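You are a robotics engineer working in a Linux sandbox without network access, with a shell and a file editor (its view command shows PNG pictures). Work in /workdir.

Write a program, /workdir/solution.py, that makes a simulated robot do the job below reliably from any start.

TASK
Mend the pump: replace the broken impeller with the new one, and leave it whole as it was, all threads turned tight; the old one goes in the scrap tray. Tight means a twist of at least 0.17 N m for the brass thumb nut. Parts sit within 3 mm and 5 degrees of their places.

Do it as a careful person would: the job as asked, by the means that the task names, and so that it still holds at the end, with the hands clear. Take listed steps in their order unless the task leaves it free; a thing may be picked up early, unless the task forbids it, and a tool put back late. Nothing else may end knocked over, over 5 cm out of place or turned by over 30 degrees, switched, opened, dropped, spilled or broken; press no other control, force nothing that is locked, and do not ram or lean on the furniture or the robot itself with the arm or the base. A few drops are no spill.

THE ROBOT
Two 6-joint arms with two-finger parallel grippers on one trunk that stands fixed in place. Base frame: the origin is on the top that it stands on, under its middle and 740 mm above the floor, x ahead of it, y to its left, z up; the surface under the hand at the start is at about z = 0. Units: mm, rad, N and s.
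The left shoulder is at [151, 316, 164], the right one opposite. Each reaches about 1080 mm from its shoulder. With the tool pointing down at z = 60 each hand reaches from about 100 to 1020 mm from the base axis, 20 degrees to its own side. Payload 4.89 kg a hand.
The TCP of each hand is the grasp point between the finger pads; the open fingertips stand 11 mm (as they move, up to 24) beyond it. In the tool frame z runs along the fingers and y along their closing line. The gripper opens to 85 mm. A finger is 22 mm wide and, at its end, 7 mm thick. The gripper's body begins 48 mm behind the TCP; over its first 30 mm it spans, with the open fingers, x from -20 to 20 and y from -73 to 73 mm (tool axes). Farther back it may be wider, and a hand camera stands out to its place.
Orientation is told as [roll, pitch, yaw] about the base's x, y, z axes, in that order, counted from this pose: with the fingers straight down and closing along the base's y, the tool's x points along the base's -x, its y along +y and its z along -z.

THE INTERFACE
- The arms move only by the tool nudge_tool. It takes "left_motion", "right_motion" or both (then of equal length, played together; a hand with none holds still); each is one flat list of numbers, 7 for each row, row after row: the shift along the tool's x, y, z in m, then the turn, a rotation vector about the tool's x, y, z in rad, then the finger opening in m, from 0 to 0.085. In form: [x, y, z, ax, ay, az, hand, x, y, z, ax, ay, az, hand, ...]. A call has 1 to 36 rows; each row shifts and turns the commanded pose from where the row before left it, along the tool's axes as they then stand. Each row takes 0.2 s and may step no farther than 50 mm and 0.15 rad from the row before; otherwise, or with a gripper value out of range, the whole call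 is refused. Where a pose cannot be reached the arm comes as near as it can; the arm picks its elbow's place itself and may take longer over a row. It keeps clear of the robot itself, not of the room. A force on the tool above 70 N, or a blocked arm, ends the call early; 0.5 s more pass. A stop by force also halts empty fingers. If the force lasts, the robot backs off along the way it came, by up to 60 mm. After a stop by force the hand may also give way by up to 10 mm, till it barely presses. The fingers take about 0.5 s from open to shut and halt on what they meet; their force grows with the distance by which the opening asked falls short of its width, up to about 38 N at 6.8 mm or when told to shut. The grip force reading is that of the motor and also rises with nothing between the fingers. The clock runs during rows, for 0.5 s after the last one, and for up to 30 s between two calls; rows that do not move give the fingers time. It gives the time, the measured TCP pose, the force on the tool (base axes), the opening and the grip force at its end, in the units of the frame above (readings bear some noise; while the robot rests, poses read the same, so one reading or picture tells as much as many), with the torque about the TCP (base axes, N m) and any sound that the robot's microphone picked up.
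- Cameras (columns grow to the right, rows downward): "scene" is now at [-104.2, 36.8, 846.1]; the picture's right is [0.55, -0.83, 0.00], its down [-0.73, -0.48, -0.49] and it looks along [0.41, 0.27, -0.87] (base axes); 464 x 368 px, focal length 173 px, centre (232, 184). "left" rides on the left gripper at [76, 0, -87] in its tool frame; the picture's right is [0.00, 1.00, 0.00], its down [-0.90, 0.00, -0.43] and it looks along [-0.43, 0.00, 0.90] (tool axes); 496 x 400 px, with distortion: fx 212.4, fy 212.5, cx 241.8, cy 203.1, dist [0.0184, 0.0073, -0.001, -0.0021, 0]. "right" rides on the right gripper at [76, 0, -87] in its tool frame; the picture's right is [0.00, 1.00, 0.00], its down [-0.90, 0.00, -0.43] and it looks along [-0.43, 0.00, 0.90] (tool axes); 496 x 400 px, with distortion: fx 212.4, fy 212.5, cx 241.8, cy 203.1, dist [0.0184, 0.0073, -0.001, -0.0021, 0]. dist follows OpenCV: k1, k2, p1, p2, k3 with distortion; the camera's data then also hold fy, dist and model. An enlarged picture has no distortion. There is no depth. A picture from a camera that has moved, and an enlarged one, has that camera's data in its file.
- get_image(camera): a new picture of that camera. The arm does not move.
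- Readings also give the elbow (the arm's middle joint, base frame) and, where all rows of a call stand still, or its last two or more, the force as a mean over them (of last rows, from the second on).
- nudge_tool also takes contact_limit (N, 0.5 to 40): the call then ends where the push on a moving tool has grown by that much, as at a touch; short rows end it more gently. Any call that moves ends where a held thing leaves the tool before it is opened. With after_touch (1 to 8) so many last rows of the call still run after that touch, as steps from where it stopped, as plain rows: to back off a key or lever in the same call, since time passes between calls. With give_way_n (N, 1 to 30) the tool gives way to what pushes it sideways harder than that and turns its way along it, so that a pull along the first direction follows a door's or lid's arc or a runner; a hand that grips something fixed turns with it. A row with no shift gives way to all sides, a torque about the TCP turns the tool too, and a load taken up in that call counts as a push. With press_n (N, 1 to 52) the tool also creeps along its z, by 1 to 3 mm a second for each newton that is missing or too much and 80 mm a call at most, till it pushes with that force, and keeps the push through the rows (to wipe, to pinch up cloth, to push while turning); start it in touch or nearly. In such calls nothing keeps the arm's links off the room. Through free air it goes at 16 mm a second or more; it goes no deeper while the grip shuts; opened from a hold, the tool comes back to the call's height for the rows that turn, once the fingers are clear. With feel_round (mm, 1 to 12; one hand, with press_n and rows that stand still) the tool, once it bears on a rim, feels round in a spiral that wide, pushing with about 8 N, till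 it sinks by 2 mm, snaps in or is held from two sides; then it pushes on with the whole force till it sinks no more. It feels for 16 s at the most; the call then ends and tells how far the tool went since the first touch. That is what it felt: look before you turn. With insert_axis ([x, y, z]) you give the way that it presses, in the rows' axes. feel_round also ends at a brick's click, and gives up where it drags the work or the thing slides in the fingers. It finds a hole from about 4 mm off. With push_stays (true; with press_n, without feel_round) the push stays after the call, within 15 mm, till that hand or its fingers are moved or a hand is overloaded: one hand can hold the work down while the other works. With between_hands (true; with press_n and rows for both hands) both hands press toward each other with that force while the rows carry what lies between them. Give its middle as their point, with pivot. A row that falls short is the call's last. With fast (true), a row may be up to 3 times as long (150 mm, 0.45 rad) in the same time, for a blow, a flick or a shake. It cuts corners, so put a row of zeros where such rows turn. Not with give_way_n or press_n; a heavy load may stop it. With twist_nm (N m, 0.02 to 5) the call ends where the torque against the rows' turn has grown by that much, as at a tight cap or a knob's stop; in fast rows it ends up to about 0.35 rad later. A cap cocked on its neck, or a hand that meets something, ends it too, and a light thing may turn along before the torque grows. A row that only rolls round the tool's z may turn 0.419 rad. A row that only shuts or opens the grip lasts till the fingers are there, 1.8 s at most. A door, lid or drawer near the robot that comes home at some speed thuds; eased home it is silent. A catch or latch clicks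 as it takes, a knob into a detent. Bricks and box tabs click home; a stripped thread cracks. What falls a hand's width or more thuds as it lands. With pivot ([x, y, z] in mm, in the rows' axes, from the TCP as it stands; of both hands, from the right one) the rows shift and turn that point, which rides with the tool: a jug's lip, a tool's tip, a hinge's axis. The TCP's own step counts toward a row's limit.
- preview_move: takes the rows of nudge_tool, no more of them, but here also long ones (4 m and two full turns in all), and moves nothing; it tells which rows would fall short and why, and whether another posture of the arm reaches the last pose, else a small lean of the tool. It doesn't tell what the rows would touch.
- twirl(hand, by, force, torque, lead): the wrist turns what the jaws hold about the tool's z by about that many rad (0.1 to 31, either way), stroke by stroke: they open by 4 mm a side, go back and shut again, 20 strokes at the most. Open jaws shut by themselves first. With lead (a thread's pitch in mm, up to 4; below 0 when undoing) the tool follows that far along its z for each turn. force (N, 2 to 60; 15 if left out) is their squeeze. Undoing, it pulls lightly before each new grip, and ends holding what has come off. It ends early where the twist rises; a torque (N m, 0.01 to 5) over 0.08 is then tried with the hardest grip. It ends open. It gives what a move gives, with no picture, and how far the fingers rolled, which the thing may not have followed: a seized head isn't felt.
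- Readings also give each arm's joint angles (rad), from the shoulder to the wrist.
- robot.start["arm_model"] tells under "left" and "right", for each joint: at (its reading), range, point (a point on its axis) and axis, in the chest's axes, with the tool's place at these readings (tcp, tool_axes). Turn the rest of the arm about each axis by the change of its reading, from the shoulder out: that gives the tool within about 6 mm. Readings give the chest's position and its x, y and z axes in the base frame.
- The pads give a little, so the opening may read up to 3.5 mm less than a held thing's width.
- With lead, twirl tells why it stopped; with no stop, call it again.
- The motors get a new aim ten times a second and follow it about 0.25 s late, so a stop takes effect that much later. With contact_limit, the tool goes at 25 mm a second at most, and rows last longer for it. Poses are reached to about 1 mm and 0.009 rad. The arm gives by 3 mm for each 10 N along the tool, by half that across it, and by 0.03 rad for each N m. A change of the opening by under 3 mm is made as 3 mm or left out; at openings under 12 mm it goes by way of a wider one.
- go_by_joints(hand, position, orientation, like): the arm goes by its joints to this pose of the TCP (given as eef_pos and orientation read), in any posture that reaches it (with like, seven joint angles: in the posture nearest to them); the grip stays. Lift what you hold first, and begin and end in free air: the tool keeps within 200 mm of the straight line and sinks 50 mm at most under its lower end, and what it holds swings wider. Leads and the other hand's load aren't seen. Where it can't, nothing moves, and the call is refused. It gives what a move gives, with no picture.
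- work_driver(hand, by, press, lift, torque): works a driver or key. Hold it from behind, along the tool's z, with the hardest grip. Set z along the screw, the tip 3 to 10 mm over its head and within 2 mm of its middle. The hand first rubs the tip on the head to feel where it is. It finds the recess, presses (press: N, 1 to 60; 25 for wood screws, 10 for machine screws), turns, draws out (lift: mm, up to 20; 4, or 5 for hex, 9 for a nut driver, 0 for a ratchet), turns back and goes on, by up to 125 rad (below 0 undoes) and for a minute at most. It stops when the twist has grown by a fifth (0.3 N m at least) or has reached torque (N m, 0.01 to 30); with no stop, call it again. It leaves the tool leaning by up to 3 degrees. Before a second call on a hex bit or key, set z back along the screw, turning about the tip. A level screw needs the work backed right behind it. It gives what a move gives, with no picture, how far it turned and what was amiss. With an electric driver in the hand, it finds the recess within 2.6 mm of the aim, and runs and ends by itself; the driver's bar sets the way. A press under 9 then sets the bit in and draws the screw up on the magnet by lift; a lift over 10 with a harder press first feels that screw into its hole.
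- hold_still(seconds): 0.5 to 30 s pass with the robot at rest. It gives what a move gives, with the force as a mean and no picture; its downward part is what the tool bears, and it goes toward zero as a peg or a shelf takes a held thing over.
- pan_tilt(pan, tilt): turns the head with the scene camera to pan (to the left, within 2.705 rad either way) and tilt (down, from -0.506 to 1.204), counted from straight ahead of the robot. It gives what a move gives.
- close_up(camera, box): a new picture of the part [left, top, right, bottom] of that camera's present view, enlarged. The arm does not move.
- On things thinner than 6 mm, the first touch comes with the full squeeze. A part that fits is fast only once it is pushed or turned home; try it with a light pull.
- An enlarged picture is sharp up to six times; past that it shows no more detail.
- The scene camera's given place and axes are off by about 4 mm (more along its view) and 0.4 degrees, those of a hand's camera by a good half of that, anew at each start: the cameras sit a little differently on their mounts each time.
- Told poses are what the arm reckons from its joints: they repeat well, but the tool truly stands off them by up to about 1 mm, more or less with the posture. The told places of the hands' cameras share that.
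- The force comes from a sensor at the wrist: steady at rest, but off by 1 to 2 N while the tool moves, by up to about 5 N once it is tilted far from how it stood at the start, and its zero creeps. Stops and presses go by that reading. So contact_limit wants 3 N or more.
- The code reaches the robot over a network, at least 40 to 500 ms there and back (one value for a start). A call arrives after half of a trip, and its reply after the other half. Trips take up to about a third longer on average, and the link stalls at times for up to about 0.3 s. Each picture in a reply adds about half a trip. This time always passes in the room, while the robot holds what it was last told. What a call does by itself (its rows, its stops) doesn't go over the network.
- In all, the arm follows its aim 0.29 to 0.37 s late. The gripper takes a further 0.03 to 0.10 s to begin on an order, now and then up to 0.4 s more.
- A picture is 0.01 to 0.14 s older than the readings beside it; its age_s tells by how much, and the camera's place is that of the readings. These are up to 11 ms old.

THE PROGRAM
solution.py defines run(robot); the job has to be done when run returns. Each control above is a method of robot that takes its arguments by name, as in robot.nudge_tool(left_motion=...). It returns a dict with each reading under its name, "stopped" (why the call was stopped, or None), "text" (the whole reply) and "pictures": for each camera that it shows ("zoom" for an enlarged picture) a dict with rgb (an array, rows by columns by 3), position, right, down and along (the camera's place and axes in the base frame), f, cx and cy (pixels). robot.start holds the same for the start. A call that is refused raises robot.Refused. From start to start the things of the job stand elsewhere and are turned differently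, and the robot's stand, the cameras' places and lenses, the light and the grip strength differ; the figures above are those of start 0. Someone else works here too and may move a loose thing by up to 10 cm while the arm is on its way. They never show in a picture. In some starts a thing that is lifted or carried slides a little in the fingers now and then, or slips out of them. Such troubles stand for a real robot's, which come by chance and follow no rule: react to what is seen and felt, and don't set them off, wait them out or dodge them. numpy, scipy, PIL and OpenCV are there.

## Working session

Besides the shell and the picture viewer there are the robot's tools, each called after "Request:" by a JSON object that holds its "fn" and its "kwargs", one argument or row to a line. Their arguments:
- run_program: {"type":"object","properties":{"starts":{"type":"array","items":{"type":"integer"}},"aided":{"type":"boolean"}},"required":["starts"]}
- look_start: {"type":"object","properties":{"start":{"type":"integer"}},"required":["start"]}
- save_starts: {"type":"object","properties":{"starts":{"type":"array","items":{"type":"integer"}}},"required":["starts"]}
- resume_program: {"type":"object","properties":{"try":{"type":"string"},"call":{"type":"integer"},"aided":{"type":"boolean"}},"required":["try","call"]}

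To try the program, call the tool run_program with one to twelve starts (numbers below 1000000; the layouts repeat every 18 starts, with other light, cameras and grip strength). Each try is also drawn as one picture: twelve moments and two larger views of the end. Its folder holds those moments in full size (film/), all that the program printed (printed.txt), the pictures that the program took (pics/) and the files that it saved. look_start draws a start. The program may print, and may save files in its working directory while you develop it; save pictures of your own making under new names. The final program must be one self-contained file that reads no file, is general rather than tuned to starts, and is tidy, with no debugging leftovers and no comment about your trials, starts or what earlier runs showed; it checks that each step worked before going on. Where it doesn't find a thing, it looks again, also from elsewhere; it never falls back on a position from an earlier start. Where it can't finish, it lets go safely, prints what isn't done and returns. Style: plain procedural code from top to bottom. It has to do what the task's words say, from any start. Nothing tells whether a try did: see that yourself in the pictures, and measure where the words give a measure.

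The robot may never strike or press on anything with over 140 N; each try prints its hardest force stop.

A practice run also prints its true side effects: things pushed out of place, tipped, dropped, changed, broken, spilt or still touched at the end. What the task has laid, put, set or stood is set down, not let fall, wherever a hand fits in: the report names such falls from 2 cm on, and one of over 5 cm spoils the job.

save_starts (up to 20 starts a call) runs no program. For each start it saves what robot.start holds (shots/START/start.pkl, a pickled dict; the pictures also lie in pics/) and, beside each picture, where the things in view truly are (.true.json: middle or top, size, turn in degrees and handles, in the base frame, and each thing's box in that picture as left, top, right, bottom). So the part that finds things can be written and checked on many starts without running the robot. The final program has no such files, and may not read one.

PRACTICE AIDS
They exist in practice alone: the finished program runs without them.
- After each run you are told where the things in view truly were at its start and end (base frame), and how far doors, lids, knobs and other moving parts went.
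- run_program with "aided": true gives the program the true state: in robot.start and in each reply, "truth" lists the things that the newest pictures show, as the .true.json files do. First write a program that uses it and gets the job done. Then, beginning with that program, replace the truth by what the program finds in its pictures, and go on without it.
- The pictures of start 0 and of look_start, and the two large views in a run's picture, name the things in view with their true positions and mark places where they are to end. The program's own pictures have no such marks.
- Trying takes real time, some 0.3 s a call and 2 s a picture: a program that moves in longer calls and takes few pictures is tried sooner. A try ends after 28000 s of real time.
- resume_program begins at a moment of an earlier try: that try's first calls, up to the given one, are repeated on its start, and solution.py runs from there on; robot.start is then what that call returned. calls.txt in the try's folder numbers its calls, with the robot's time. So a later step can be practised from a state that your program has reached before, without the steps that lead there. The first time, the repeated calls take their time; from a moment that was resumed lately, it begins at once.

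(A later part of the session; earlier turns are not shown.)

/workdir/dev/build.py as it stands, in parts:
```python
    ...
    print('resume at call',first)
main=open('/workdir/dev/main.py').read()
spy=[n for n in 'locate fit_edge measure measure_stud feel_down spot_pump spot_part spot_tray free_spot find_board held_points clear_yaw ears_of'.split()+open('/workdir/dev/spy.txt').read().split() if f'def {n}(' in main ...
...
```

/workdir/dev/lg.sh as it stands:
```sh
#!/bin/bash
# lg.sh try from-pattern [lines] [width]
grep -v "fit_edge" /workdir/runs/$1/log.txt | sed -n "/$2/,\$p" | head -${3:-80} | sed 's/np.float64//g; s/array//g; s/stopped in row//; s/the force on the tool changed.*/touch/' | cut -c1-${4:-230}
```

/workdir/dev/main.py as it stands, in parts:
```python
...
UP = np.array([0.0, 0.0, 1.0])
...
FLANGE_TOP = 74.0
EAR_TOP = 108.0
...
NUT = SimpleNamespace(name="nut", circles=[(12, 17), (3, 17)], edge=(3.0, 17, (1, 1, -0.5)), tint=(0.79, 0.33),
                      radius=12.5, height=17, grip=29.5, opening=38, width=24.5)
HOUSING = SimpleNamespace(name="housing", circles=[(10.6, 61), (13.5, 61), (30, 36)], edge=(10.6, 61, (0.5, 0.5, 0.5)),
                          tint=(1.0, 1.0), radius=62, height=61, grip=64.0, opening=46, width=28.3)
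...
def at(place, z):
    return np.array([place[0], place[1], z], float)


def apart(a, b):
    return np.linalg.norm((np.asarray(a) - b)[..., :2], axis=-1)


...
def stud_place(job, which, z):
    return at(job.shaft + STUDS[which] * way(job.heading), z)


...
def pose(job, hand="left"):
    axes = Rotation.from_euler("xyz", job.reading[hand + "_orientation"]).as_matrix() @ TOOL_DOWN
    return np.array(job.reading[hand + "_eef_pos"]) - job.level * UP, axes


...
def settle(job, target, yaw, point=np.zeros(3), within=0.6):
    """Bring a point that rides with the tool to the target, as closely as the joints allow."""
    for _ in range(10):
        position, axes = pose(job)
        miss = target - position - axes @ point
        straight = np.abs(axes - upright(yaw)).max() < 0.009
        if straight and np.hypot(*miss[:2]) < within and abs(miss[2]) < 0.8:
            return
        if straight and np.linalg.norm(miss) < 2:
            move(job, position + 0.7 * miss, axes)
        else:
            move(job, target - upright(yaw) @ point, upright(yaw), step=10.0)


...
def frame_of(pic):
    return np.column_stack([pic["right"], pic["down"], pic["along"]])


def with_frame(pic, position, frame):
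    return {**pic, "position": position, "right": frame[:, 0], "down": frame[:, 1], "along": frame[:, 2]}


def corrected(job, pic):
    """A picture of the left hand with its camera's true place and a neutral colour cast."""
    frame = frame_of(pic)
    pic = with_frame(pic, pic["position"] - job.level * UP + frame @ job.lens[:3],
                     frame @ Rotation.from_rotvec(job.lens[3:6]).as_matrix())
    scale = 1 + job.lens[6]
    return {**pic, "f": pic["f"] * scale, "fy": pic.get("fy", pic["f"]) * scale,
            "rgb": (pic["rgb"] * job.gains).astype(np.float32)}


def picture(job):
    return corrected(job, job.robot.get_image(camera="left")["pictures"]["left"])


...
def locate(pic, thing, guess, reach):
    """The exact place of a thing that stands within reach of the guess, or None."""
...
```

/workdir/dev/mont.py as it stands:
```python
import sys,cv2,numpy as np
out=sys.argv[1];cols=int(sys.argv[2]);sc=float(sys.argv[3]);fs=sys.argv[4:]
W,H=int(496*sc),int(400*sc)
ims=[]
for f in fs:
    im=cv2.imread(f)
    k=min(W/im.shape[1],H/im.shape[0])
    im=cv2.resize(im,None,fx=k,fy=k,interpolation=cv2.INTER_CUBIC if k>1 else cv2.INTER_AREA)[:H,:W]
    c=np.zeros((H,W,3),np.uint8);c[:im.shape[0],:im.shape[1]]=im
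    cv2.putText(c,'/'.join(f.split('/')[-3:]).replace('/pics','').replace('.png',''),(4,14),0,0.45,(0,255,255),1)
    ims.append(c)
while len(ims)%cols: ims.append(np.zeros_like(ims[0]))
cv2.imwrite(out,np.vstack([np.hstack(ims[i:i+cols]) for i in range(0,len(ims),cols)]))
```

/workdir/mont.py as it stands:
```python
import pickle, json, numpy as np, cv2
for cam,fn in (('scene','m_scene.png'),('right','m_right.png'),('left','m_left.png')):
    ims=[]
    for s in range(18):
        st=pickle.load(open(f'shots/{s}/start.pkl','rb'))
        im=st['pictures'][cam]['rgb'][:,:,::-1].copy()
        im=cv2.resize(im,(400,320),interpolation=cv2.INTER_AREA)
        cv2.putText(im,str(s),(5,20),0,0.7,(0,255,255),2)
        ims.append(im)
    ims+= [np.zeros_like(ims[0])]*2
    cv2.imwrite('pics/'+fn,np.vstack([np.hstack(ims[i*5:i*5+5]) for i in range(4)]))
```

```bash
cd /workdir; python3 dev/mont.py /tmp/m.png 4 0.8 runs/019_start0/pics/{303,311,447,453}_zoom.png $(ls runs/019_start3/pics/*zoom.png | tail -6 | sed -n '1p;2p;5p;6p'); cat runs/019_start0/pics/{303,311}_zoom.json; echo; ls runs/019_start3/pics/*zoom.json | tail -2 | xargs cat; echo; sed -n '/==== step 8/,$p' runs/019_start3/log.txt | grep -B4 "held_points \[" | tail -24 | cut -c1-220
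```

```text
{"position": [436.4, 381.1, 163.3], "right": [-0.6684, 0.7439, -0.0021], "down": [0.6719, 0.605, 0.4272], "along": [0.319, 0.284, -0.9042], "f": 515.2, "cx": 251.5, "cy": 162.2, "age_s": 0.026}{"position": [296.0, 179.8, 273.8], "right": [-0.7027, 0.7113, -0.008], "down": [0.64, 0.6371, 0.4294], "along": [0.3107, 0.2967, -0.903], "f": 521.8, "cx": 247.9, "cy": 161.7, "age_s": 0.026}
{"position": [241.7, 111.0, 129.1], "right": [-0.7046, 0.7096, -0.0031], "down": [0.6406, 0.638, 0.4274], "along": [0.3053, 0.2991, -0.904], "f": 1251.4, "cx": 249.3, "cy": -34.7, "age_s": 0.033}{"position": [466.9, 331.3, 239.1], "right": [-0.0787, -0.9969, -0.0004], "down": [-0.9024, 0.0711, 0.4249], "along": [-0.4235, 0.0337, -0.9052], "f": 1270.4, "cx": 255.4, "cy": -41.4, "age_s": 0.016}
--
        TRUE brass thumb nut [((295.0, 164.0, 20.0), -38.0, 1), ((238.0, 124.0, 20.0), -57.0, 0)]
#459 fit_nut>start_nut>fetch>held_points>close_up close_up
      = fit_edge [] (array([295.69, 163.9 ,  11.  ]), np.float64(1.0))
      = locate ['nut'] [295.69 163.9   11.  ]
      = held_points ['nut'] [[ 0.07 -1.28 29.13]]
--
        TRUE brass thumb nut [((392.0, 336.0, 130.0), 92.0, 1), ((238.0, 124.0, 20.0), -57.0, 0)]
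#465 fit_nut>start_nut>check_hold>held_points>close_up close_up
      = fit_edge [] (array([391.81, 335.62, 121.  ]), np.float64(1.0))
      = locate ['nut'] [391.81 335.62 121.  ]
      = held_points ['nut'] [[ 1.92  0.67 29.14]]
--
        TRUE brass thumb nut [((294.0, 164.0, 20.0), -37.0, 1), ((238.0, 124.0, 20.0), -57.0, 0)]
#490 fit_nut>start_nut>fetch>held_points>close_up close_up
      = fit_edge [] (array([295.17, 163.9 ,  11.  ]), np.float64(1.0))
      = locate ['nut'] [295.17 163.9   11.  ]
      = held_points ['nut'] [[-0.56 -0.93 29.63]]
--
#505 fit_nut>start_nut>check_hold>held_points>close_up close_up
        TRUE brass thumb nut [((391.0, 338.0, 130.0), 94.0, 1), ((238.0, 124.0, 20.0), -57.0, 0)]
      = fit_edge [] (array([392.57, 337.05, 121.29]), np.float64(1.0))
      = locate ['nut'] [392.57 337.05 121.29]
      = held_points ['nut'] [[ 2.06  0.32 29.65]]
```

View /tmp/m.png

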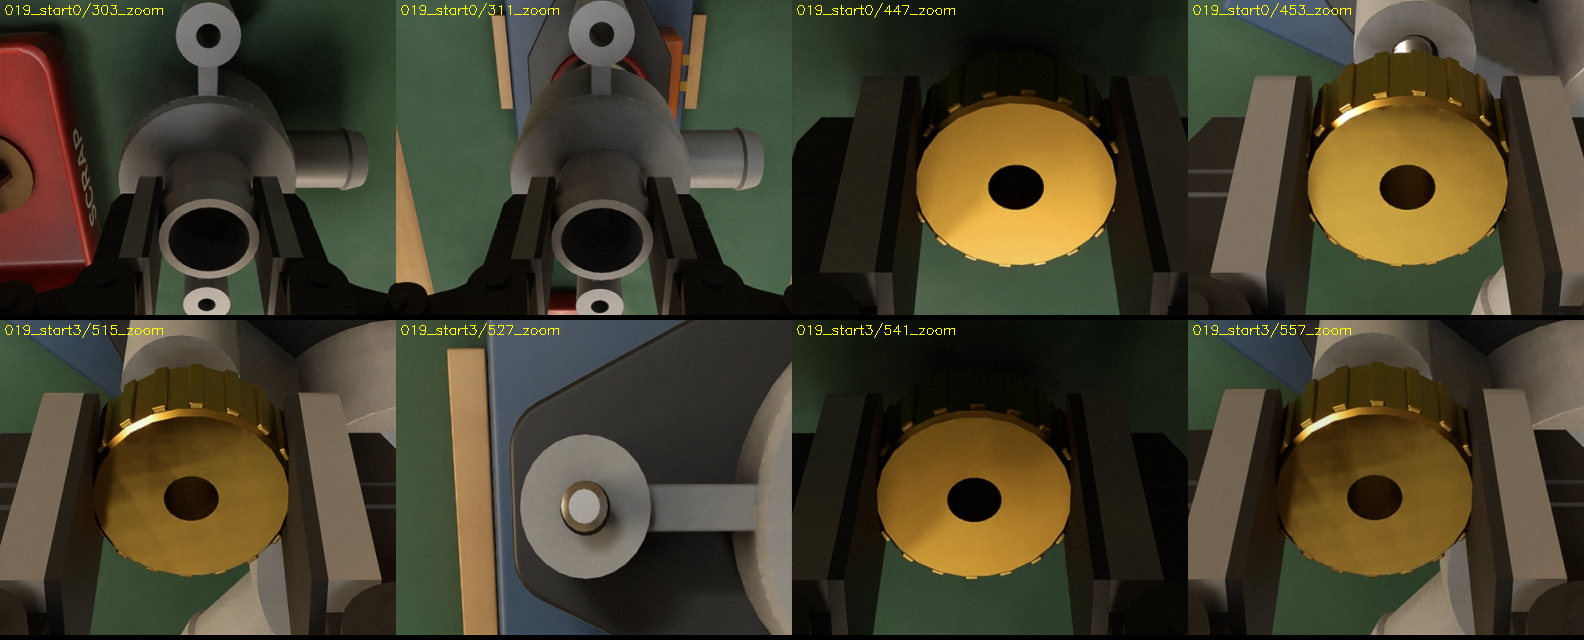

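```bash
cd /workdir; cat > dev/camrel.py <<'E'
import sys,re,json,glob,numpy as np
from scipy.spatial.transform import Rotation as R
np.set_printoptions(precision=2,suppress=True,linewidth=200)
def load(tr):
    L=open(f'runs/{tr}/log.txt').read().split('\n')
    last=None; out=[]
    for l in L:
        m=re.search(r' l n=\d+ .*p=(\[.*?\]) o=(\[.*?\])',l)
        if m: last=(np.array(eval(m.group(1))),np.array(eval(m.group(2))))
        if l.startswith('#') and (l.endswith('close_up') or l.endswith('get_image')): out.append(last)
    js=sorted(glob.glob(f'runs/{tr}/pics/*.json'))
    js=[j for j in js if not j.split('/')[-1].startswith('000') and 'true' not in j]
    assert len(js)==len(out),(len(js),len(out))
    rows=[]
    for j,(p,o) in zip(js,out):
        c=json.load(open(j)); A=R.from_euler('xyz',o).as_matrix()@np.diag([-1.,1,-1])
        F=np.column_stack([c['right'],c['down'],c['along']])
        rows.append((o[2],p,A,np.array(c['position']),F))
    return rows
if __name__=='__main__':
  for tr in sys.argv[1:]:
    rows=load(tr)
    F0=rows[0][2].T@rows[0][4]
    for y,p,A,c,F in sorted(rows,key=lambda r:r[0])[::3]:
        print(f'{y:6.2f}',p,A.T@(c-p),R.from_matrix(A.T@F@F0.T).as_rotvec()*1e3)
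    M=np.vstack([np.hstack([A,np.eye(3)[:,:2]]) for y,p,A,c,F in rows]); b=np.concatenate([c-p for y,p,A,c,F in rows])
    x=np.linalg.lstsq(M,b,rcond=None)[0]; print('tool+base fit',x,'rms',np.std(M@x-b))
E
python3 dev/camrel.py 019_start3 019_start0
```

```text
 -2.35 [352.5 300.  185. ] [ 76.26   1.07 -87.94] [ 1.15  1.36 -0.16]
 -1.56 [353.2 238.9 270. ] [ 75.17   1.06 -87.95] [-0.84  2.09  0.36]
 -1.52 [350.9 300.3 176.4] [ 75.3    1.01 -88.05] [-0.97  0.57  0.27]
 -0.79 [444.3 283.5 176.8] [ 74.71   0.57 -87.85] [-0.75  0.99 -0.63]
 -0.78 [444.3 284.2 175.5] [ 74.49   0.51 -88.25] [-0.85  1.99  0.83]
 -0.78 [443.9 284.4 175.6] [ 74.55   0.56 -88.03] [-0.48  1.9   1.  ]
  0.78 [314.5 186.7 230.7] [ 74.74  -0.94 -87.5 ] [-0.2   1.26  1.29]
  0.78 [294.8 164.8  40.8] [ 75.3   -1.28 -88.11] [-0.06 -0.46  0.7 ]
  0.78 [410.  468.  130.2] [ 75.09  -1.17 -87.9 ] [ 0.68 -0.86 -0.24]
  0.78 [314.9 187.2 231.3] [ 75.02  -1.43 -88.1 ] [ 0.22 -0.59 -0.34]
  0.78 [432.5 489.4 230.9] [ 75.11  -1.27 -88.02] [-0.05 -0.98  0.63]
  0.78 [296.  166.   95.5] [ 75.36  -1.31 -88.07] [-1.49 -0.77  0.62]
  0.78 [315.  186.8 230. ] [ 75.13  -0.85 -87.75] [0.48 1.1  0.78]
  0.79 [224.2 200.1 108. ] [ 75.31  -1.11 -87.9 ] [ 0.85 -0.76 -0.09]
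  0.79 [244.8 221.4 229.4] [ 75.34  -0.94 -88.15] [-0.32 -0.13  0.97]
  0.79 [386.9 335.5 290. ] [ 75.31  -1.24 -87.9 ] [ 0.59 -0.35 -0.77]
  0.85 [352.9 299.6 185.2] [ 75.71  -1.11 -87.85] [ 1.28 -1.46  1.41]
  1.62 [352.2 299.7 175.8] [ 76.13  -0.84 -88.04] [1.23 0.41 1.57]
  1.64 [348.  359.4 270. ] [ 76.07  -1.24 -88.  ] [ 1.22 -0.8   1.31]
  2.35 [336.4 392.  175.2] [ 76.72  -0.87 -88.21] [0.53 1.1  0.2 ]
  2.35 [336.1 391.8 175.9] [ 77.06  -0.7  -88.2 ] [1.78 0.34 0.13]
  2.36 [263.5 318.6 175.7] [ 76.58  -0.63 -88.3 ] [0.75 0.67 0.62]
  3.06 [390.7 336.6 150.3] [ 76.91   0.16 -88.05] [1.2  1.34 0.39]
  3.06 [389.9 336.5 150.2] [ 76.86   0.6  -88.25] [ 1.49  1.44 -0.51]
tool+base fit [ 75.69  -0.01 -87.99   1.18  -0.43] rms 0.17609291246539327
 -2.58 [349.7 233.7 184.9] [ 76.26  -0.72 -87.85] [-4.71 -1.74 -0.09]
 -1.77 [338.2 174.7 269.5] [ 76.63  -0.16 -87.98] [-4.24 -4.76  0.4 ]
 -1.75 [349.2 230.9 190.5] [ 76.51  -0.06 -87.82] [-4.22 -3.8   0.25]
 -0.79 [441.7 216.7 175.4] [ 76.26   0.67 -87.85] [-1.8  -3.49  0.48]
 -0.78 [369.1 143.5 175.5] [ 76.36   0.79 -87.7 ] [-1.63 -4.47 -0.09]
 -0.78 [442.4 216.2 175.7] [ 76.36   0.84 -87.6 ] [-1.48 -3.14  0.24]
 -0.78 [442.  216.3 175.3] [ 76.72   0.95 -87.5 ] [ 0.08 -4.68 -0.61]
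  0.73 [492.6 430.3  75.2] [ 74.95   1.04 -87.88] [-0.04 -1.25  1.15]
  0.78 [350.2 231.7 186. ] [ 75.03   0.63 -87.8 ] [ 0.85 -0.85 -1.16]
  0.78 [331.9 224.1 300.2] [ 74.89   0.48 -88.  ] [ 0. -0. -0.]
  0.78 [412.3 398.7 129.6] [ 74.64   0.78 -87.65] [ 0.18 -0.39  0.98]
  0.78 [336.6 106.2 230.9] [ 74.69   0.76 -87.83] [1.18 0.39 0.59]
  0.78 [336.5 105.7 231. ] [ 75.01   0.84 -87.77] [1.02 0.34 0.63]
  0.78 [316.2  84.1  95.8] [ 74.87   0.57 -87.77] [ 0.81 -1.58  0.61]
  0.79 [258.7 125.  229.3] [ 75.12   0.32 -88.13] [-0.66  0.34 -0.53]
  0.79 [317.   84.7  40.1] [ 74.74   0.51 -87.6 ] [0.91 0.03 0.62]
  0.79 [384.6 265.9 289.4] [ 74.88   0.42 -87.8 ] [ 0.06 -0.76 -0.04]
  1.26 [314.4 196.5 179.6] [ 75.1    0.25 -87.83] [-0.89 -0.85 -0.06]
  1.39 [349.5 231.1 176.8] [ 74.6   -0.06 -87.5 ] [-0.58 -0.33 -0.47]
  2.23 [349.2 233.9 184.9] [ 74.84  -0.48 -87.6 ] [-2.25  1.09  0.57]
  2.35 [334.5 323.2 175.2] [ 75.12  -0.75 -87.75] [-2.21  0.03 -0.79]
  2.35 [261.5 251.7 174.4] [ 75.11  -0.69 -88.13] [-2.77  0.72 -0.52]
  2.35 [334.9 323.2 176. ] [ 74.88  -0.44 -87.6 ] [-2.05  1.3   0.33]
  2.85 [388.1 269.2 151.4] [ 75.62  -0.96 -87.85] [-3.59  0.56  0.37]
  2.85 [388.1 269.5 150.5] [ 75.51  -0.64 -87.75] [-4.05 -0.85  0.67]
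tool+base fit [ 75.69  -0.   -87.73   0.06   0.95] rms 0.16610610276803905
```

```bash
cd /workdir; cat > dev/ba2.py <<'E'
import sys,re,json,glob,pickle,numpy as np,cv2
sys.path.insert(0,'dev')
from main import *
from camrel import load
np.set_printoptions(precision=2,suppress=True,linewidth=200)
for s in (0,1,2,3,4,5,6,7,8,9,15,17):
    tr=f'019_start{s}'
    rows=load(tr)
    js=[j for j in sorted(glob.glob(f'runs/{tr}/pics/*.json')) if not j.split('/')[-1].startswith('000') and 'true' not in j]
    st=pickle.load(open(f'runs/{tr}/job1.pkl','rb')); job=SimpleNamespace(**st)
    zs=[i for i,j in enumerate(js) if 'zoom' in j][:6]
    things=[NUT,NUT,HOUSING]
    feet=np.array([stud_place(job,0,EAR_TOP),stud_place(job,1,EAR_TOP),at(job.shaft,FLANGE_TOP)])
    tops=feet+np.array([t.height*UP for t in things])
    for mode in ('told','tool'):
        sights=[]
        for i in zs:
            c={k:np.array(v) for k,v in json.load(open(js[i])).items()}
            c['rgb']=np.float32(cv2.imread(js[i].replace('.json','.png'))[...,::-1]*job.gains)
            y,p,A,cp,F=rows[i]
            pic=with_frame(c,cp-job.level*UP,F) if mode=='told' else with_frame(c,p-job.level*UP+A@job.mount[0],A@job.mount[1])
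            for k,t in enumerate(things):
                f=locate(pic,t,feet[k],10.)
                if f is not None:
                    fr=frame_of(pic); sights.append((k,pic['position'],fr,fr.T@(f+t.height*UP-pic['position'])))
        def misses(x):
            points,out=x[7:].reshape(3,3),[]
            for index,eye,frame,ray in sights:
                eye=eye+frame@x[:3]; ray=frame@Rotation.from_rotvec(x[3:6]).apply(ray*[1,1,1+x[6]])
                out+=list((eye+ray*(points[index,2]-eye[2])/ray[2]-points[index])[:2]/0.1)
            sp=apart(points[0],points[1])-103
            return np.r_[out,x[:3]/3,x[3:6]/.005,x[6]/.01,(points-tops)[:,2]/.3,sp/.1]
        fit=least_squares(misses,np.r_[np.zeros(7),tops.ravel()],loss='soft_l1',x_scale='jac')
        print(s,mode,len(sights),'rms %.3f'%(0.1*np.std(fit.fun[:2*len(sights)])),fit.x[:7]*[1,1,1,1e3,1e3,1e3,1e3],fit.x[7:])
    m=[l for l in open(f'runs/{tr}/log.txt') if 'TRUE brass' in l][0]; print('     ',m.strip())
E
python3 dev/ba2.py
```

```text
0 told 18 rms 0.078 [-2.16 -1.09  3.78  6.06  0.27 -1.15  1.42] [387.57 269.07 124.86 314.7  196.48 125.03 349.39 230.99 135.11]
0 tool 18 rms 0.123 [-3.04 -1.24  3.99  5.    2.14  0.5   2.24] [387.28 268.54 124.95 314.45 196.01 124.98 349.1  230.5  135.08]
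      TRUE brass thumb nut [((388.0, 268.0, 116.0), -135.0, 0), ((315.0, 195.0, 116.0), -135.0, 0)]
1 told 18 rms 0.135 [ 0.23 -1.37 -0.72 -2.73  2.78 -1.76 -5.23] [388.99 268.12 124.98 316.27 195.2  124.97 350.86 229.91 135.09]
1 tool 18 rms 0.104 [ 0.5  -2.67 -2.48 -3.9   0.05  0.52  1.66] [388.19 267.85 124.96 315.37 195.11 124.96 349.99 229.7  135.1 ]
      TRUE brass thumb nut [((388.0, 268.0, 116.0), -135.0, 0), ((315.0, 195.0, 116.0), -135.0, 0)]
2 told 18 rms 0.115 [  0.24  -3.05   2.74  -6.14  -3.02  -1.49 -12.85] [387.4  267.83 125.17 314.91 194.77 124.89 349.39 229.52 134.97]
2 tool 18 rms 0.107 [ 0.92 -1.65  2.13 -4.13 -8.18  2.69 -3.61] [388.51 267.35 125.01 315.63 194.75 124.93 350.29 229.27 135.07]
      TRUE brass thumb nut [((388.0, 268.0, 116.0), -135.0, 0), ((315.0, 195.0, 116.0), -135.0, 0)]
3 told 18 rms 0.096 [ 1.94 -0.41  0.99  2.1   2.02 -0.87 -0.77] [388.8  338.57 124.96 316.09 265.64 124.97 350.7  300.3  135.07]
3 tool 18 rms 0.104 [ 1.87 -2.24  1.2  -1.04  2.46 -2.78 -6.46] [387.45 338.83 124.98 314.84 265.84 125.06 349.41 300.58 134.99]
      TRUE brass thumb nut [((388.0, 339.0, 116.0), -135.0, 0), ((315.0, 266.0, 116.0), -135.0, 0)]
4 told 18 rms 0.106 [-0.35 -0.05  1.42  0.81  0.65  0.51 -5.4 ] [389.13 267.23 124.95 316.41 194.32 124.98 351.01 228.99 135.07]
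4 tool 18 rms 0.099 [ 0.23 -0.41  0.38  2.35  2.52  0.22 -1.94] [388.33 268.17 124.98 315.65 195.22 124.95 350.24 229.91 135.09]
      TRUE brass thumb nut [((388.0, 268.0, 116.0), -135.0, 0), ((315.0, 195.0, 116.0), -135.0, 0)]
5 told 18 rms 0.092 [-0.87 -1.58 -0.59 -3.27 -0.98 -0.06 -3.66] [388.01 266.75 124.95 315.33 193.91 124.97 349.92 228.53 135.09]
5 tool 18 rms 0.171 [-0.03 -1.61  0.63 -4.43 -0.95  3.6  -9.66] [388.19 267.77 124.96 315.25 195.14 124.97 349.97 229.69 135.08]
      TRUE brass thumb nut [((388.0, 268.0, 116.0), -135.0, 0), ((315.0, 195.0, 116.0), -135.0, 0)]
6 told 18 rms 0.143 [-0.87 -3.45  0.42  1.99  0.39  1.19  0.23] [389.58 268.14 125.06 316.94 195.25 124.79 351.53 229.92 135.14]
6 tool 18 rms 0.098 [-0.8  -4.95  1.27  0.67 -0.47  4.62 -7.31] [388.38 268.34 125.02 315.47 195.68 124.95 350.16 230.23 135.04]
      TRUE brass thumb nut [((388.0, 268.0, 116.0), -135.0, 0), ((315.0, 195.0, 116.0), -135.0, 0)]
7 told 18 rms 0.129 [-1.57 -0.18  4.89  1.87 -0.71  2.43 -6.24] [387.73 268.82 125.06 314.85 196.13 124.86 349.53 230.67 135.1 ]
7 tool 18 rms 0.101 [-2.48  1.05  5.79  5.79 -0.78  1.94 -9.79] [388.27 267.98 125.04 315.42 195.27 124.87 350.11 229.83 135.1 ]
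      TRUE brass thumb nut [((388.0, 268.0, 116.0), -135.0, 0), ((315.0, 195.0, 116.0), -135.0, 0)]
8 told 18 rms 0.129 [ 2.1  -1.44 -0.76 -2.73  1.94  2.62  1.09] [388.44 269.06 124.98 315.71 196.25 124.95 350.32 230.89 135.1 ]
8 tool 18 rms 0.132 [ 0.91 -2.26 -0.72 -4.68  3.09  2.47 -1.37] [387.95 268.26 125.04 315.29 195.33 124.93 349.87 230.   135.05]
      TRUE brass thumb nut [((388.0, 268.0, 116.0), -135.0, 0), ((315.0, 195.0, 116.0), -135.0, 0)]
9 told 18 rms 0.119 [-0.25 -1.05 -0.3   1.14 -3.33  2.93 -0.57] [387.88 337.88 125.05 315.17 265.13 124.81 349.77 299.76 135.12]
9 tool 18 rms 0.132 [ 0.51 -0.36  0.06  1.53 -2.27  2.67 -2.07] [388.16 338.72 125.02 315.35 265.89 124.92 350.   300.55 135.09]
      TRUE brass thumb nut [((388.0, 339.0, 116.0), -135.0, 0), ((315.0, 266.0, 116.0), -135.0, 0)]
15 told 18 rms 0.130 [ -1.48  -0.05   3.16  -1.72  -0.56  -1.28 -16.49] [387.18 339.41 125.18 314.2  266.89 124.92 348.97 301.39 134.94]
15 tool 18 rms 0.107 [-1.95  1.54  0.66  2.31  0.44 -6.19  0.63] [388.09 338.8  124.98 315.53 265.87 124.89 350.13 300.55 135.11]
      TRUE brass thumb nut [((315.0, 266.0, 116.0), -135.0, 0)]
17 told 18 rms 0.110 [-1.22 -0.69  2.43  3.59  1.03  0.81 -2.25] [351.75 303.51 125.01 279.13 230.54 124.95 313.65 265.22 135.07]
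17 tool 18 rms 0.138 [-0.71 -0.47  3.51  2.45 -1.92  3.68 -6.94] [352.86 303.66 125.12 280.03 230.87 124.91 314.66 265.49 135.02]
      TRUE brass thumb nut [((353.0, 303.0, 116.0), -135.0, 0), ((280.0, 231.0, 116.0), -135.0, 0)]
```

```bash
cd /workdir; python3 - <<'E'
import re
s=open('dev/main.py').read()
old=s[s.index('def corrected(job, pic):'):s.index('def picture(job):')]
new='''def corrected(job, pic):
    """A picture of the left hand, placed by the tool's pose and the calibration, with a neutral colour cast."""
    position, axes = pose(job)
    frame = axes @ job.mount[1]
    pic = with_frame(pic, position + axes @ job.mount[0] + frame @ job.lens[:3],
                     frame @ Rotation.from_rotvec(job.lens[3:6]).as_matrix())
    scale = 1 + job.lens[6]
    return {**pic, "f": pic["f"] * scale, "fy": pic.get("fy", pic["f"]) * scale,
            "rgb": (pic["rgb"] * job.gains).astype(np.float32)}


'''
s=s.replace(old,new)
s=s.replace('''    position, axes = pose(job)
    view = with_frame(job.robot.start["pictures"]["left"], position + axes @ job.mount[0], axes @ job.mount[1])
''','''    view = corrected(job, job.robot.start["pictures"]["left"])
''')
open('dev/main.py','w').write(s)
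E
dev/lg.sh 019_start4 "==== step 6" 75 200
```

```text
==== step 6 press the new impeller on after call 173; level 0.62 lens [-0.35 -0.05  1.4   0.8   0.68  0.46 -5.24] shaft [351.62 227.67   0.  ] heading 0.7868 {'new impeller': ([385.  ,  99.01,  11.  ]
#174 t=355.0 fit_impeller>measure>travel>move l n=2  p=[562.5, 369.7, 176.1] o=[-0.001, -0.005, 0.79] F=[-0.3, -0.2, -0.8] Tz=0.0 op=30.0 j6=0.621  
#175 t=356.4 fit_impeller>measure>travel>roll_wrist l n=3  p=[562.4, 369.8, 176.0] o=[0.0, -0.003, 1.74] F=[0.3, -0.6, -0.9] Tz=-0.01 op=30.0 j6=1.574  
#176 t=359.1 fit_impeller>measure>travel>move l n=9  p=[351.1, 228.5, 175.7] o=[-0.005, 0.002, 1.379] F=[-0.21, -0.54, -0.39] Tz=0.0 op=30.0 j6=1.566  
#177 fit_impeller>measure>look_at>close_up close_up
      = locate ['seal'] [351.3  227.76  74.  ]
#178 t=361.9 fit_impeller>measure>travel>roll_wrist l n=8  p=[351.5, 227.4, 175.5] o=[0.0, -0.002, -1.759] F=[0.6, -0.1, -0.3] Tz=0.02 op=30.0 j6=-1.571  
#179 t=363.4 fit_impeller>measure>travel>move l n=3  p=[351.4, 227.7, 176.4] o=[0.0, -0.002, -1.756] F=[0.31, -0.36, -0.58] Tz=0.01 op=30.0 j6=-1.567  
#180 fit_impeller>measure>look_at>close_up close_up
      = locate ['seal'] [351.38 228.1   74.  ]
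      = measure ['seal'] [351.34 227.93  73.56]
#181 t=366.0 fit_impeller>fetch>find_part>travel>roll_wrist l n=7  p=[352.0, 227.8, 176.3] o=[-0.004, -0.002, 1.019] F=[-0.1, -0.1, -0.6] Tz=0.0 op=85.2 j6=1.208  
#182 t=367.9 fit_impeller>fetch>find_part>travel>move l n=5  p=[405.1, 120.2, 230.7] o=[-0.002, 0.0, 0.789] F=[0.0, -0.1, -0.4] Tz=0.02 op=85.2 j6=1.208  
#183 fit_impeller>fetch>find_part>picture get_image
      = spot_part ['new impeller'] [([385.  ,  98.01,  11.  ])]
      = clear_yaw ['new impeller'] 1.0485660418765497
#184 t=369.6 fit_impeller>fetch>find_part>travel>move l n=2  p=[384.9, 98.4, 176.3] o=[0.004, -0.004, 1.052] F=[0.3, -0.4, -0.4] Tz=0.02 op=85.2 j6=1.536  
#185 t=371.2 fit_impeller>fetch>find_part>travel>move l n=4  p=[385.5, 98.2, 108.9] o=[-0.002, 0.003, 1.051] F=[0.35, -0.57, -0.56] Tz=0.01 op=85.2 j6=1.531  
#186 fit_impeller>fetch>find_part>look_at>close_up close_up
      = locate ['new impeller'] [384.46  97.44  11.  ]
#187 t=372.9 fit_impeller>fetch>move l n=2  p=[383.7, 97.1, 83.4] o=[0.005, -0.002, 1.051] F=[0.0, -0.1, -0.1] Tz=0.01 op=29.6 j6=1.538  
#188 t=375.1 fit_impeller>fetch l n=7 {'contact_limit': 5} p=[384.1, 97.0, 55.4] o=[0.005, -0.002, 1.051] F=[0.4, -0.2, -0.2] Tz=0.0 op=29.6 j6=1.538  
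#189 t=376.2 fit_impeller>fetch>settle>move l n=1  p=[384.1, 97.1, 54.3] o=[0.005, -0.002, 1.051] F=[0.4, -0.2, -0.2] Tz=0.0 op=29.6 j6=1.538  
#190 t=377.9 fit_impeller>fetch>grip>set_fingers l n=3  p=[384.8, 97.3, 54.4] o=[0.005, -0.002, 1.051] F=[0.27, -0.37, -0.13] Tz=0.01 op=13.2 j6=1.536  
        TRUE new impeller [((385.0, 98.0, 24.0), 24.0, 0)]
#191 t=379.7 fit_impeller>fetch>lift l n=5 {'contact_limit': 7} p=[385.0, 97.1, 63.9] o=[0.003, -0.002, 1.051] F=[0.2, -0.4, -0.6] Tz=-0.01 op=13.2 j6=1.536  
        TRUE new impeller [((385.0, 98.0, 34.0), 24.0, 0)]
#192 t=381.6 fit_impeller>fetch>lift>move l n=5  p=[384.4, 97.5, 184.6] o=[0.0, -0.002, 1.051] F=[0.4, -0.2, -0.8] Tz=0.0 op=13.2 j6=1.536  
        TRUE new impeller [((384.0, 98.0, 154.0), 24.0, 0)]
#193 t=382.8 fit_impeller>travel>roll_wrist l n=2  p=[384.5, 97.4, 184.6] o=[0.0, -0.002, 0.489] F=[0.6, -0.6, -0.8] Tz=0.02 op=13.2 j6=0.976  
        TRUE new impeller [((385.0, 98.0, 154.0), -8.0, 0)]
#194 t=384.5 fit_impeller>travel>move l n=4  p=[351.1, 228.5, 183.7] o=[-0.004, 0.004, 0.785] F=[0.4, -0.4, -0.7] Tz=0.0 op=13.2 j6=0.969  
        TRUE new impeller [((352.0, 229.0, 153.0), 9.0, 0)]
#195 t=385.5 fit_impeller>travel>move l n=1  p=[351.9, 228.3, 152.5] o=[0.004, -0.002, 0.785] F=[0.5, -0.3, -0.3] Tz=0.02 op=13.2 j6=0.976  
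        TRUE new impeller [((352.0, 229.0, 122.0), 9.0, 0)]
#196 t=386.6 fit_impeller>settle>move l n=1  p=[351.1, 227.9, 142.8] o=[-0.004, 0.002, 0.785] F=[0.2, -0.3, -0.1] Tz=0.02 op=13.2 j6=0.97  
        TRUE new impeller [((352.0, 228.0, 113.0), 9.0, 0)]
#197 t=390.3 fit_impeller>feel_down l n=22 {'contact_limit': 4.0} p=[351.1, 227.9, 125.0] o=[-0.004, 0.004, 0.785] F=[-0.8, 0.6, 0.1] Tz=0.01 op=13.2 j6=0.972 STOP  15 (left hand): touch
        TRUE new impeller [((351.0, 228.0, 95.0), 9.0, 1)]
      = feel_down [] 124.44
      = free_spot ['new impeller'] [174.   142.01  11.  ]
      = clear_yaw ['new impeller'] 0.7867666540774002
#198 t=391.6 lay_aside>put_down>travel>move l n=2  p=[351.1, 227.4, 184.9] o=[0.005, 0.0, 0.785] F=[0.0, -0.3, -1.0] Tz=0.01 op=13.2 j6=0.977  
        TRUE new impeller [((351.0, 228.0, 155.0), 9.0, 1)]
#199 t=392.8 lay_aside>put_down>travel>roll_wrist l n=2  p=[351.2, 227.4, 184.6] o=[-0.002, -0.007, 1.316] F=[0.5, -0.4, -0.9] Tz=-0.01 op=13.2 j6=1.511  
        TRUE new impeller [((351.0, 228.0, 154.0), 39.0, 0)]
#200 t=394.7 lay_aside>put_down>travel>move l n=5  p=[174.0, 141.8, 185.5] o=[0.0, 0.002, 0.789] F=[0.2, 0.1, -0.4] Tz=0.01 op=13.2 j6=1.508  
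        TRUE new impeller [((174.0, 143.0, 155.0), 9.0, 0)]
#201 t=396.2 lay_aside>put_down>travel>move l n=3  p=[174.3, 142.2, 93.6] o=[0.0, 0.002, 0.791] F=[0.3, -0.3, 0.1] Tz=0.0 op=13.2 j6=1.506  
        TRUE new impeller [((175.0, 143.0, 63.0), 9.0, 0)]
        TRUE yellow t-shirt [((-162.0, -115.0, 26.0), None, None)]
#202 t=401.1 lay_aside>put_down>feel_down l n=27 {'contact_limit': 4.0} p=[174.3, 141.6, 54.4] o=[0.0, 0.002, 0.791] F=[-0.3, -0.3, 0.0] Tz=0.01 op=13.2 j6=1.508 STOP  21 (left hand): touch
        TRUE new impeller [((175.0, 142.0, 24.0), 9.0, 0)]
      = feel_down [] 53.74999999999999
#203 t=402.7 lay_aside>put_down>set_fingers l n=3  p=[174.3, 141.6, 54.4] o=[0.0, 0.002, 0.791] F=[-0.14, -0.37, -0.08] Tz=0.0 op=30.0 j6=1.508  
#204 t=403.9 lay_aside>put_down>move l n=2  p=[174.0, 142.7, 104.7] o=[-0.001, 0.002, 0.791] F=[0.8, -0.4, -1.0] Tz=0.0 op=30.0 j6=1.506  
#205 t=405.2 fit_impeller>measure>travel>move l n=2  p=[173.8, 141.9, 176.5] o=[-0.001, 0.002, 0.791] F=[0.1, -0.2, -0.6] Tz=0.01 op=30.0 j6=1.508  
#206 t=407.5 fit_impeller>measure>travel>move l n=7  p=[351.8, 227.2, 176.6] o=[-0.002, -0.003, 1.378] F=[1.07, 0.01, -0.22] Tz=0.03 op=30.0 j6=1.573  
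#207 fit_impeller>measure>look_at>close_up close_up
      = locate ['seal'] [351.45 228.04  74.  ]
#208 t=410.3 fit_impeller>measure>travel>roll_wrist l n=8  p=[351.6, 227.1, 176.4] o=[0.0, 0.0, -1.77] F=[-0.1, -0.4, -0.4] Tz=0.0 op=30.0 j6=-1.578  
#209 t=411.8 fit_impeller>measure>travel>move l n=3  p=[351.0, 227.8, 176.3] o=[0.0, 0.0, -1.76] F=[0.07, -0.37, -0.28] Tz=-0.01 op=30.0 j6=-1.569  
#210 fit_impeller>measure>look_at>close_up close_up
      = locate ['seal'] [351.36 227.92  74.  ]
      = measure ['seal'] [351.41 227.98  74.16]
#211 t=414.6 fit_impeller>fetch>find_part>travel>roll_wrist l n=8  p=[350.9, 227.9, 176.1] o=[0.001, -0.007, 1.208] F=[0.0, -0.4, -0.4] Tz=0.03 op=85.2 j6=1.401  
#212 t=416.6 fit_impeller>fetch>find_part>travel>move l n=6  p=[195.5, 163.2, 231.0] o=[-0.003, 0.004, 0.795] F=[0.6, 0.2, -0.3] Tz=0.01 op=85.2 j6=1.396  
#213 fit_impeller>fetch>find_part>picture get_image
      = spot_part ['new impeller'] [([176.  , 142.01,  11.  ]), ([249.  , 128.01,  11.  ]), ([387.  , 367.01,  11.  ])]
      = clear_yaw ['new impeller'] 0.7867666540774002
#214 t=418.4 fit_impeller>fetch>find_part>travel>move l n=2  p=[176.1, 142.9, 176.0] o=[0.007, -0.002, 0.785] F=[0.0, -0.3, -0.5] Tz=0.02 op=85.2 j6=1.499  
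#215 t=420.1 fit_impeller>fetch>find_part>travel>move l n=4  p=[175.8, 141.5, 109.3] o=[-0.007, 0.0, 0.786] F=[0.75, -0.74, -0.82] Tz=0.0 op=85.2 j6=1.503  
#216 fit_impeller>fetch>find_part>look_at>close_up close_up
      = locate ['new impeller'] [175.66 141.19  11.  ]
#217 t=421.7 fit_impeller>fetch>move l n=2  p=[175.8, 141.3, 83.1] o=[0.002, -0.005, 0.785] F=[0.2, -0.3, -0.1] Tz=0.03 op=30.4 j6=1.506  
```

```bash
cd /workdir; dev/lg.sh 019_start15 "==== step 6" 125 200 | tail -95
```

```text
#192 t=356.4 fit_impeller>travel>move l n=3  p=[349.9, 301.8, 184.6] o=[-0.002, 0.004, 0.779] F=[0.2, -0.3, -0.5] Tz=-0.01 op=13.6 j6=0.719  
        TRUE new impeller [((350.0, 302.0, 154.0), 51.0, 0)]
#193 t=357.3 fit_impeller>travel>move l n=1  p=[347.8, 302.0, 151.7] o=[0.002, -0.005, 0.781] F=[0.2, -0.2, -0.3] Tz=0.01 op=13.6 j6=0.73  
        TRUE new impeller [((348.0, 302.0, 121.0), 51.0, 0)]
#194 t=358.3 fit_impeller>settle>move l n=1  p=[349.1, 302.9, 143.6] o=[0.002, -0.005, 0.78] F=[0.3, 0.0, -0.3] Tz=0.0 op=13.6 j6=0.726  
        TRUE new impeller [((349.0, 303.0, 113.0), 51.0, 0)]
#195 t=359.2 fit_impeller>settle>move l n=1  p=[349.0, 302.9, 143.7] o=[0.002, -0.005, 0.78] F=[0.3, 0.1, -0.1] Tz=0.0 op=13.6 j6=0.726  
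#196 t=360.2 fit_impeller>settle>move l n=1  p=[348.1, 302.3, 143.8] o=[0.002, -0.005, 0.78] F=[0.3, -0.5, -0.1] Tz=0.0 op=13.6 j6=0.728  
        TRUE new impeller [((348.0, 302.0, 113.0), 51.0, 0)]
#197 t=361.1 fit_impeller>settle>move l n=1  p=[348.8, 301.4, 143.8] o=[0.002, -0.005, 0.78] F=[0.2, -0.1, -0.1] Tz=0.0 op=13.6 j6=0.731  
        TRUE new impeller [((349.0, 302.0, 113.0), 51.0, 0)]
#198 t=362.1 fit_impeller>settle>move l n=1  p=[349.0, 302.6, 143.5] o=[0.002, -0.005, 0.78] F=[-0.1, -0.2, -0.3] Tz=-0.01 op=13.6 j6=0.726  
        TRUE new impeller [((349.0, 303.0, 113.0), 51.0, 0)]
#199 t=365.6 fit_impeller>feel_down l n=22 {'contact_limit': 4.0} p=[349.3, 301.7, 124.3] o=[0.0, -0.005, 0.78] F=[0.8, -1.1, -0.2] Tz=-0.01 op=13.6 j6=0.728 STOP  15 (left hand): touch
        TRUE new impeller [((349.0, 302.0, 94.0), 51.0, 0)]
      = feel_down [] 123.55
      = free_spot ['new impeller'] [228.92  79.39  11.  ]
      = clear_yaw ['new impeller'] 0.7822044650930394
#200 t=366.8 lay_aside>put_down>travel>move l n=2  p=[348.8, 302.4, 185.1] o=[0.003, 0.005, 0.78] F=[0.4, -0.4, -0.3] Tz=-0.02 op=13.3 j6=0.723  
        TRUE new impeller [((349.0, 303.0, 153.0), 55.0, 1)]
#201 t=367.9 lay_aside>put_down>travel>roll_wrist l n=2  p=[348.9, 302.6, 184.9] o=[0.005, 0.005, 1.591] F=[0.5, 0.3, -0.5] Tz=-0.02 op=13.3 j6=1.529  
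        TRUE new impeller [((349.0, 303.0, 153.0), 102.0, 1)]
#202 t=370.0 lay_aside>put_down>travel>move l n=7  p=[228.7, 79.5, 184.1] o=[0.006, -0.007, 0.785] F=[0.2, 0.1, -0.3] Tz=-0.01 op=0.0 j6=1.543 STOP  7 (left hand): the held thing left the tool; the co
        TRUE new impeller [((194.0, 136.0, 33.0), 129.0, 60)]
#203 t=372.5 fit_impeller>measure>travel>move l n=9  p=[348.3, 302.3, 176.5] o=[-0.002, -0.002, 1.625] F=[0.44, 0.66, -0.34] Tz=-0.01 op=0.0 j6=1.569  
        TRUE new impeller [((203.0, 154.0, 24.0), -156.0, 123)]
#204 fit_impeller>measure>look_at>close_up close_up
      = locate ['seal'] [348.51 302.43  74.  ]
#205 t=375.1 fit_impeller>measure>travel>roll_wrist l n=8  p=[348.4, 302.2, 176.2] o=[-0.002, -0.002, -1.511] F=[-0.1, 0.1, -0.6] Tz=-0.01 op=0.0 j6=-1.571  
#206 t=376.4 fit_impeller>measure>travel>move l n=3  p=[348.4, 302.1, 176.3] o=[0.004, -0.002, -1.511] F=[0.1, -0.14, -0.18] Tz=-0.01 op=0.0 j6=-1.569  
#207 fit_impeller>measure>look_at>close_up close_up
      = locate ['seal'] [348.27 302.2   74.  ]
      = measure ['seal'] [348.39 302.31  74.25]
#208 t=378.9 fit_impeller>fetch>find_part>travel>roll_wrist l n=7  p=[348.4, 302.2, 176.3] o=[-0.003, -0.002, 1.264] F=[0.1, -0.1, 0.1] Tz=0.0 op=85.3 j6=1.208  
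#209 t=380.6 fit_impeller>fetch>find_part>travel>move l n=5  p=[276.8, 175.5, 231.3] o=[0.002, -0.002, 0.786] F=[0.3, 0.0, -0.7] Tz=-0.01 op=85.3 j6=1.21  
#210 fit_impeller>fetch>find_part>picture get_image
      = spot_part ['new impeller'] []
#211 t=383.0 fit_impeller>fetch>find_part>travel>move l n=6  p=[462.7, 230.8, 230.3] o=[0.002, 0.0, 0.786] F=[0.1, 0.2, -0.3] Tz=-0.02 op=85.3 j6=0.92  
#212 fit_impeller>fetch>find_part>picture get_image
      = spot_part ['new impeller'] []
#213 t=384.4 fit_impeller>fetch>find_part>travel>roll_wrist l n=2  p=[462.5, 230.7, 230.3] o=[0.002, 0.0, 0.276] F=[0.3, -0.2, -0.5] Tz=-0.02 op=85.3 j6=0.41  
#214 t=386.5 fit_impeller>fetch>find_part>travel>move l n=7  p=[490.0, 444.0, 230.2] o=[-0.005, 0.005, 0.785] F=[0.2, -0.4, -0.4] Tz=-0.01 op=85.3 j6=0.408  
#215 fit_impeller>fetch>find_part>picture get_image
      = spot_part ['new impeller'] [([409.59, 478.52,  11.  ])]
      = clear_yaw ['new impeller'] 1.8294020162896372
#216 t=388.2 fit_impeller>fetch>find_part>travel>roll_wrist l n=3  p=[490.1, 443.6, 230.2] o=[0.0, 0.003, 1.653] F=[0.2, -0.5, -0.7] Tz=-0.01 op=85.3 j6=1.279  
#217 t=389.5 fit_impeller>fetch>find_part>travel>move l n=3  p=[409.7, 478.3, 176.1] o=[-0.002, 0.002, 1.826] F=[0.3, -0.5, -0.3] Tz=-0.01 op=85.3 j6=1.271  
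#218 t=391.1 fit_impeller>fetch>find_part>travel>move l n=4  p=[408.7, 478.9, 109.0] o=[0.0, 0.0, 1.833] F=[0.4, -0.07, -0.5] Tz=-0.01 op=85.3 j6=1.278  
#219 fit_impeller>fetch>find_part>look_at>close_up close_up
      = locate ['new impeller'] None
#220 t=392.4 fit_impeller>fetch>find_part>travel>move l n=2  p=[409.3, 479.3, 176.7] o=[-0.002, 0.0, 1.833] F=[0.4, 0.2, -0.6] Tz=-0.02 op=85.3 j6=1.278  
#221 t=393.5 fit_impeller>fetch>find_part>travel>roll_wrist l n=2  p=[409.3, 479.1, 176.8] o=[-0.002, 0.0, 1.022] F=[-0.1, -0.2, -0.3] Tz=-0.03 op=85.3 j6=0.468  
#222 t=395.2 fit_impeller>fetch>find_part>travel>move l n=5  p=[327.4, 365.6, 230.1] o=[0.004, 0.0, 0.787] F=[0.5, -0.1, -0.1] Tz=-0.02 op=85.3 j6=0.478  
#223 fit_impeller>fetch>find_part>picture get_image
      = spot_part ['new impeller'] [([428.96, 494.74,  11.  ])]
      = clear_yaw ['new impeller'] 1.0440038528921889
#224 t=397.3 fit_impeller>fetch>find_part>travel>move l n=5  p=[429.1, 494.9, 175.8] o=[0.005, 0.003, 1.044] F=[-0.2, -0.4, -0.1] Tz=-0.01 op=85.3 j6=0.482  
#225 t=398.8 fit_impeller>fetch>find_part>travel>move l n=4  p=[429.0, 494.6, 110.1] o=[-0.003, -0.003, 1.044] F=[0.35, -0.08, -0.44] Tz=-0.01 op=85.3 j6=0.478  
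#226 fit_impeller>fetch>find_part>look_at>close_up close_up
      = locate ['new impeller'] None
#227 t=400.2 fit_impeller>measure>travel>move l n=2  p=[429.2, 495.1, 175.7] o=[-0.002, 0.002, 1.044] F=[0.1, -0.8, -0.8] Tz=-0.02 op=85.3 j6=0.478  
#228 t=401.6 fit_impeller>measure>travel>roll_wrist l n=3  p=[429.3, 495.2, 175.4] o=[0.0, 0.004, 2.138] F=[0.4, -0.1, -0.2] Tz=-0.02 op=85.3 j6=1.573  
#229 t=403.9 fit_impeller>measure>travel>move l n=8  p=[348.0, 301.9, 175.9] o=[0.003, -0.003, 1.63] F=[0.13, -0.59, -0.37] Tz=-0.01 op=85.3 j6=1.578  
#230 fit_impeller>measure>look_at>close_up close_up
      = locate ['seal'] [348.71 302.1   74.  ]
#231 t=406.6 fit_impeller>measure>travel>roll_wrist l n=8  p=[348.3, 301.8, 175.8] o=[0.0, 0.002, -1.522] F=[0.4, 0.3, -0.2] Tz=-0.01 op=85.3 j6=-1.576  
#232 t=407.9 fit_impeller>measure>travel>move l n=3  p=[348.2, 301.7, 177.1] o=[0.0, 0.002, -1.51] F=[0.43, -0.04, -0.35] Tz=-0.01 op=85.3 j6=-1.564  
#233 fit_impeller>measure>look_at>close_up close_up
      = locate ['seal'] [348.4 302.   74. ]
      = measure ['seal'] [348.55 302.05  74.09]
#234 t=410.3 fit_impeller>fetch>find_part>travel>roll_wrist l n=7  p=[348.2, 301.7, 176.9] o=[0.002, 0.0, 1.266] F=[0.4, -0.2, -0.5] Tz=-0.01 op=85.3 j6=1.21  
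#235 t=412.0 fit_impeller>fetch>find_part>travel>move l n=5  p=[276.7, 175.7, 230.8] o=[0.0, -0.003, 0.782] F=[0.0, 0.3, -0.4] Tz=0.0 op=85.3 j6=1.206  
#236 fit_impeller>fetch>find_part>picture get_image
      = spot_part ['new impeller'] []
#237 t=414.2 fit_impeller>fetch>find_part>travel>move l n=6  p=[462.6, 231.3, 230.7] o=[0.0, -0.002, 0.782] F=[-0.3, -0.4, -0.5] Tz=-0.01 op=85.3 j6=0.915  
#238 fit_impeller>fetch>find_part>picture get_image
      = spot_part ['new impeller'] []
#239 t=415.6 fit_impeller>fetch>find_part>travel>roll_wrist l n=2  p=[462.4, 231.3, 230.5] o=[0.0, 0.004, 0.283] F=[0.1, -0.3, 0.0] Tz=-0.02 op=85.3 j6=0.415  
#240 t=417.8 fit_impeller>fetch>find_part>travel>move l n=7  p=[489.5, 444.2, 230.9] o=[-0.004, -0.003, 0.789] F=[0.1, -0.7, -0.5] Tz=-0.02 op=85.3 j6=0.415  
#241 fit_impeller>fetch>find_part>picture get_image
      = spot_part ['new impeller'] [([409.76, 478.26,  11.  ])]
      = clear_yaw ['new impeller'] 1.8294020162896372
#242 t=419.4 fit_impeller>fetch>find_part>travel>roll_wrist l n=3  p=[489.5, 443.9, 230.6] o=[0.002, 0.0, 1.65] F=[0.3, 0.1, -0.2] Tz=-0.01 op=85.3 j6=1.278  
#243 t=420.8 fit_impeller>fetch>find_part>travel>move l n=3  p=[409.8, 477.9, 176.3] o=[-0.007, 0.005, 1.824] F=[0.1, -0.3, -0.2] Tz=-0.01 op=85.3 j6=1.267  
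#244 t=422.3 fit_impeller>fetch>find_part>travel>move l n=4  p=[409.6, 478.5, 108.4] o=[0.003, -0.003, 1.831] F=[0.5, -0.13, -0.45] Tz=0.0 op=85.3 j6=1.281  
#245 fit_impeller>fetch>find_part>look_at>close_up close_up
      = locate ['new impeller'] None
#246 t=423.6 fit_impeller>fetch>find_part>travel>move l n=2  p=[409.4, 478.5, 176.7] o=[0.002, -0.003, 1.833] F=[-0.1, 0.0, -0.5] Tz=-0.02 op=85.3 j6=1.281  
#247 t=424.8 fit_impeller>fetch>find_part>travel>roll_wrist l n=2  p=[409.4, 478.3, 176.5] o=[0.0, 0.0, 1.023] F=[-0.1, -0.4, -0.7] Tz=-0.01 op=85.3 j6=0.469  
#248 t=426.5 fit_impeller>fetch>find_part>travel>move l n=5  p=[328.0, 365.3, 230.7] o=[0.004, -0.004, 0.793] F=[0.4, 0.1, -0.8] Tz=-0.01 op=85.3 j6=0.485  
#249 fit_impeller>fetch>find_part>picture get_image
      = spot_part ['new impeller'] [([430.13, 495.48,  11.  ])]
      = clear_yaw ['new impeller'] 1.0440038528921889
#250 t=428.5 fit_impeller>fetch>find_part>travel>move l n=5  p=[430.5, 495.2, 175.3] o=[-0.002, 0.007, 1.038] F=[0.1, -0.1, -0.3] Tz=-0.01 op=85.3 j6=0.473  
#251 t=430.1 fit_impeller>fetch>find_part>travel>move l n=4  p=[430.6, 495.0, 109.5] o=[-0.004, 0.002, 1.047] F=[0.15, -0.14, -0.57] Tz=0.01 op=85.3 j6=0.482  
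```

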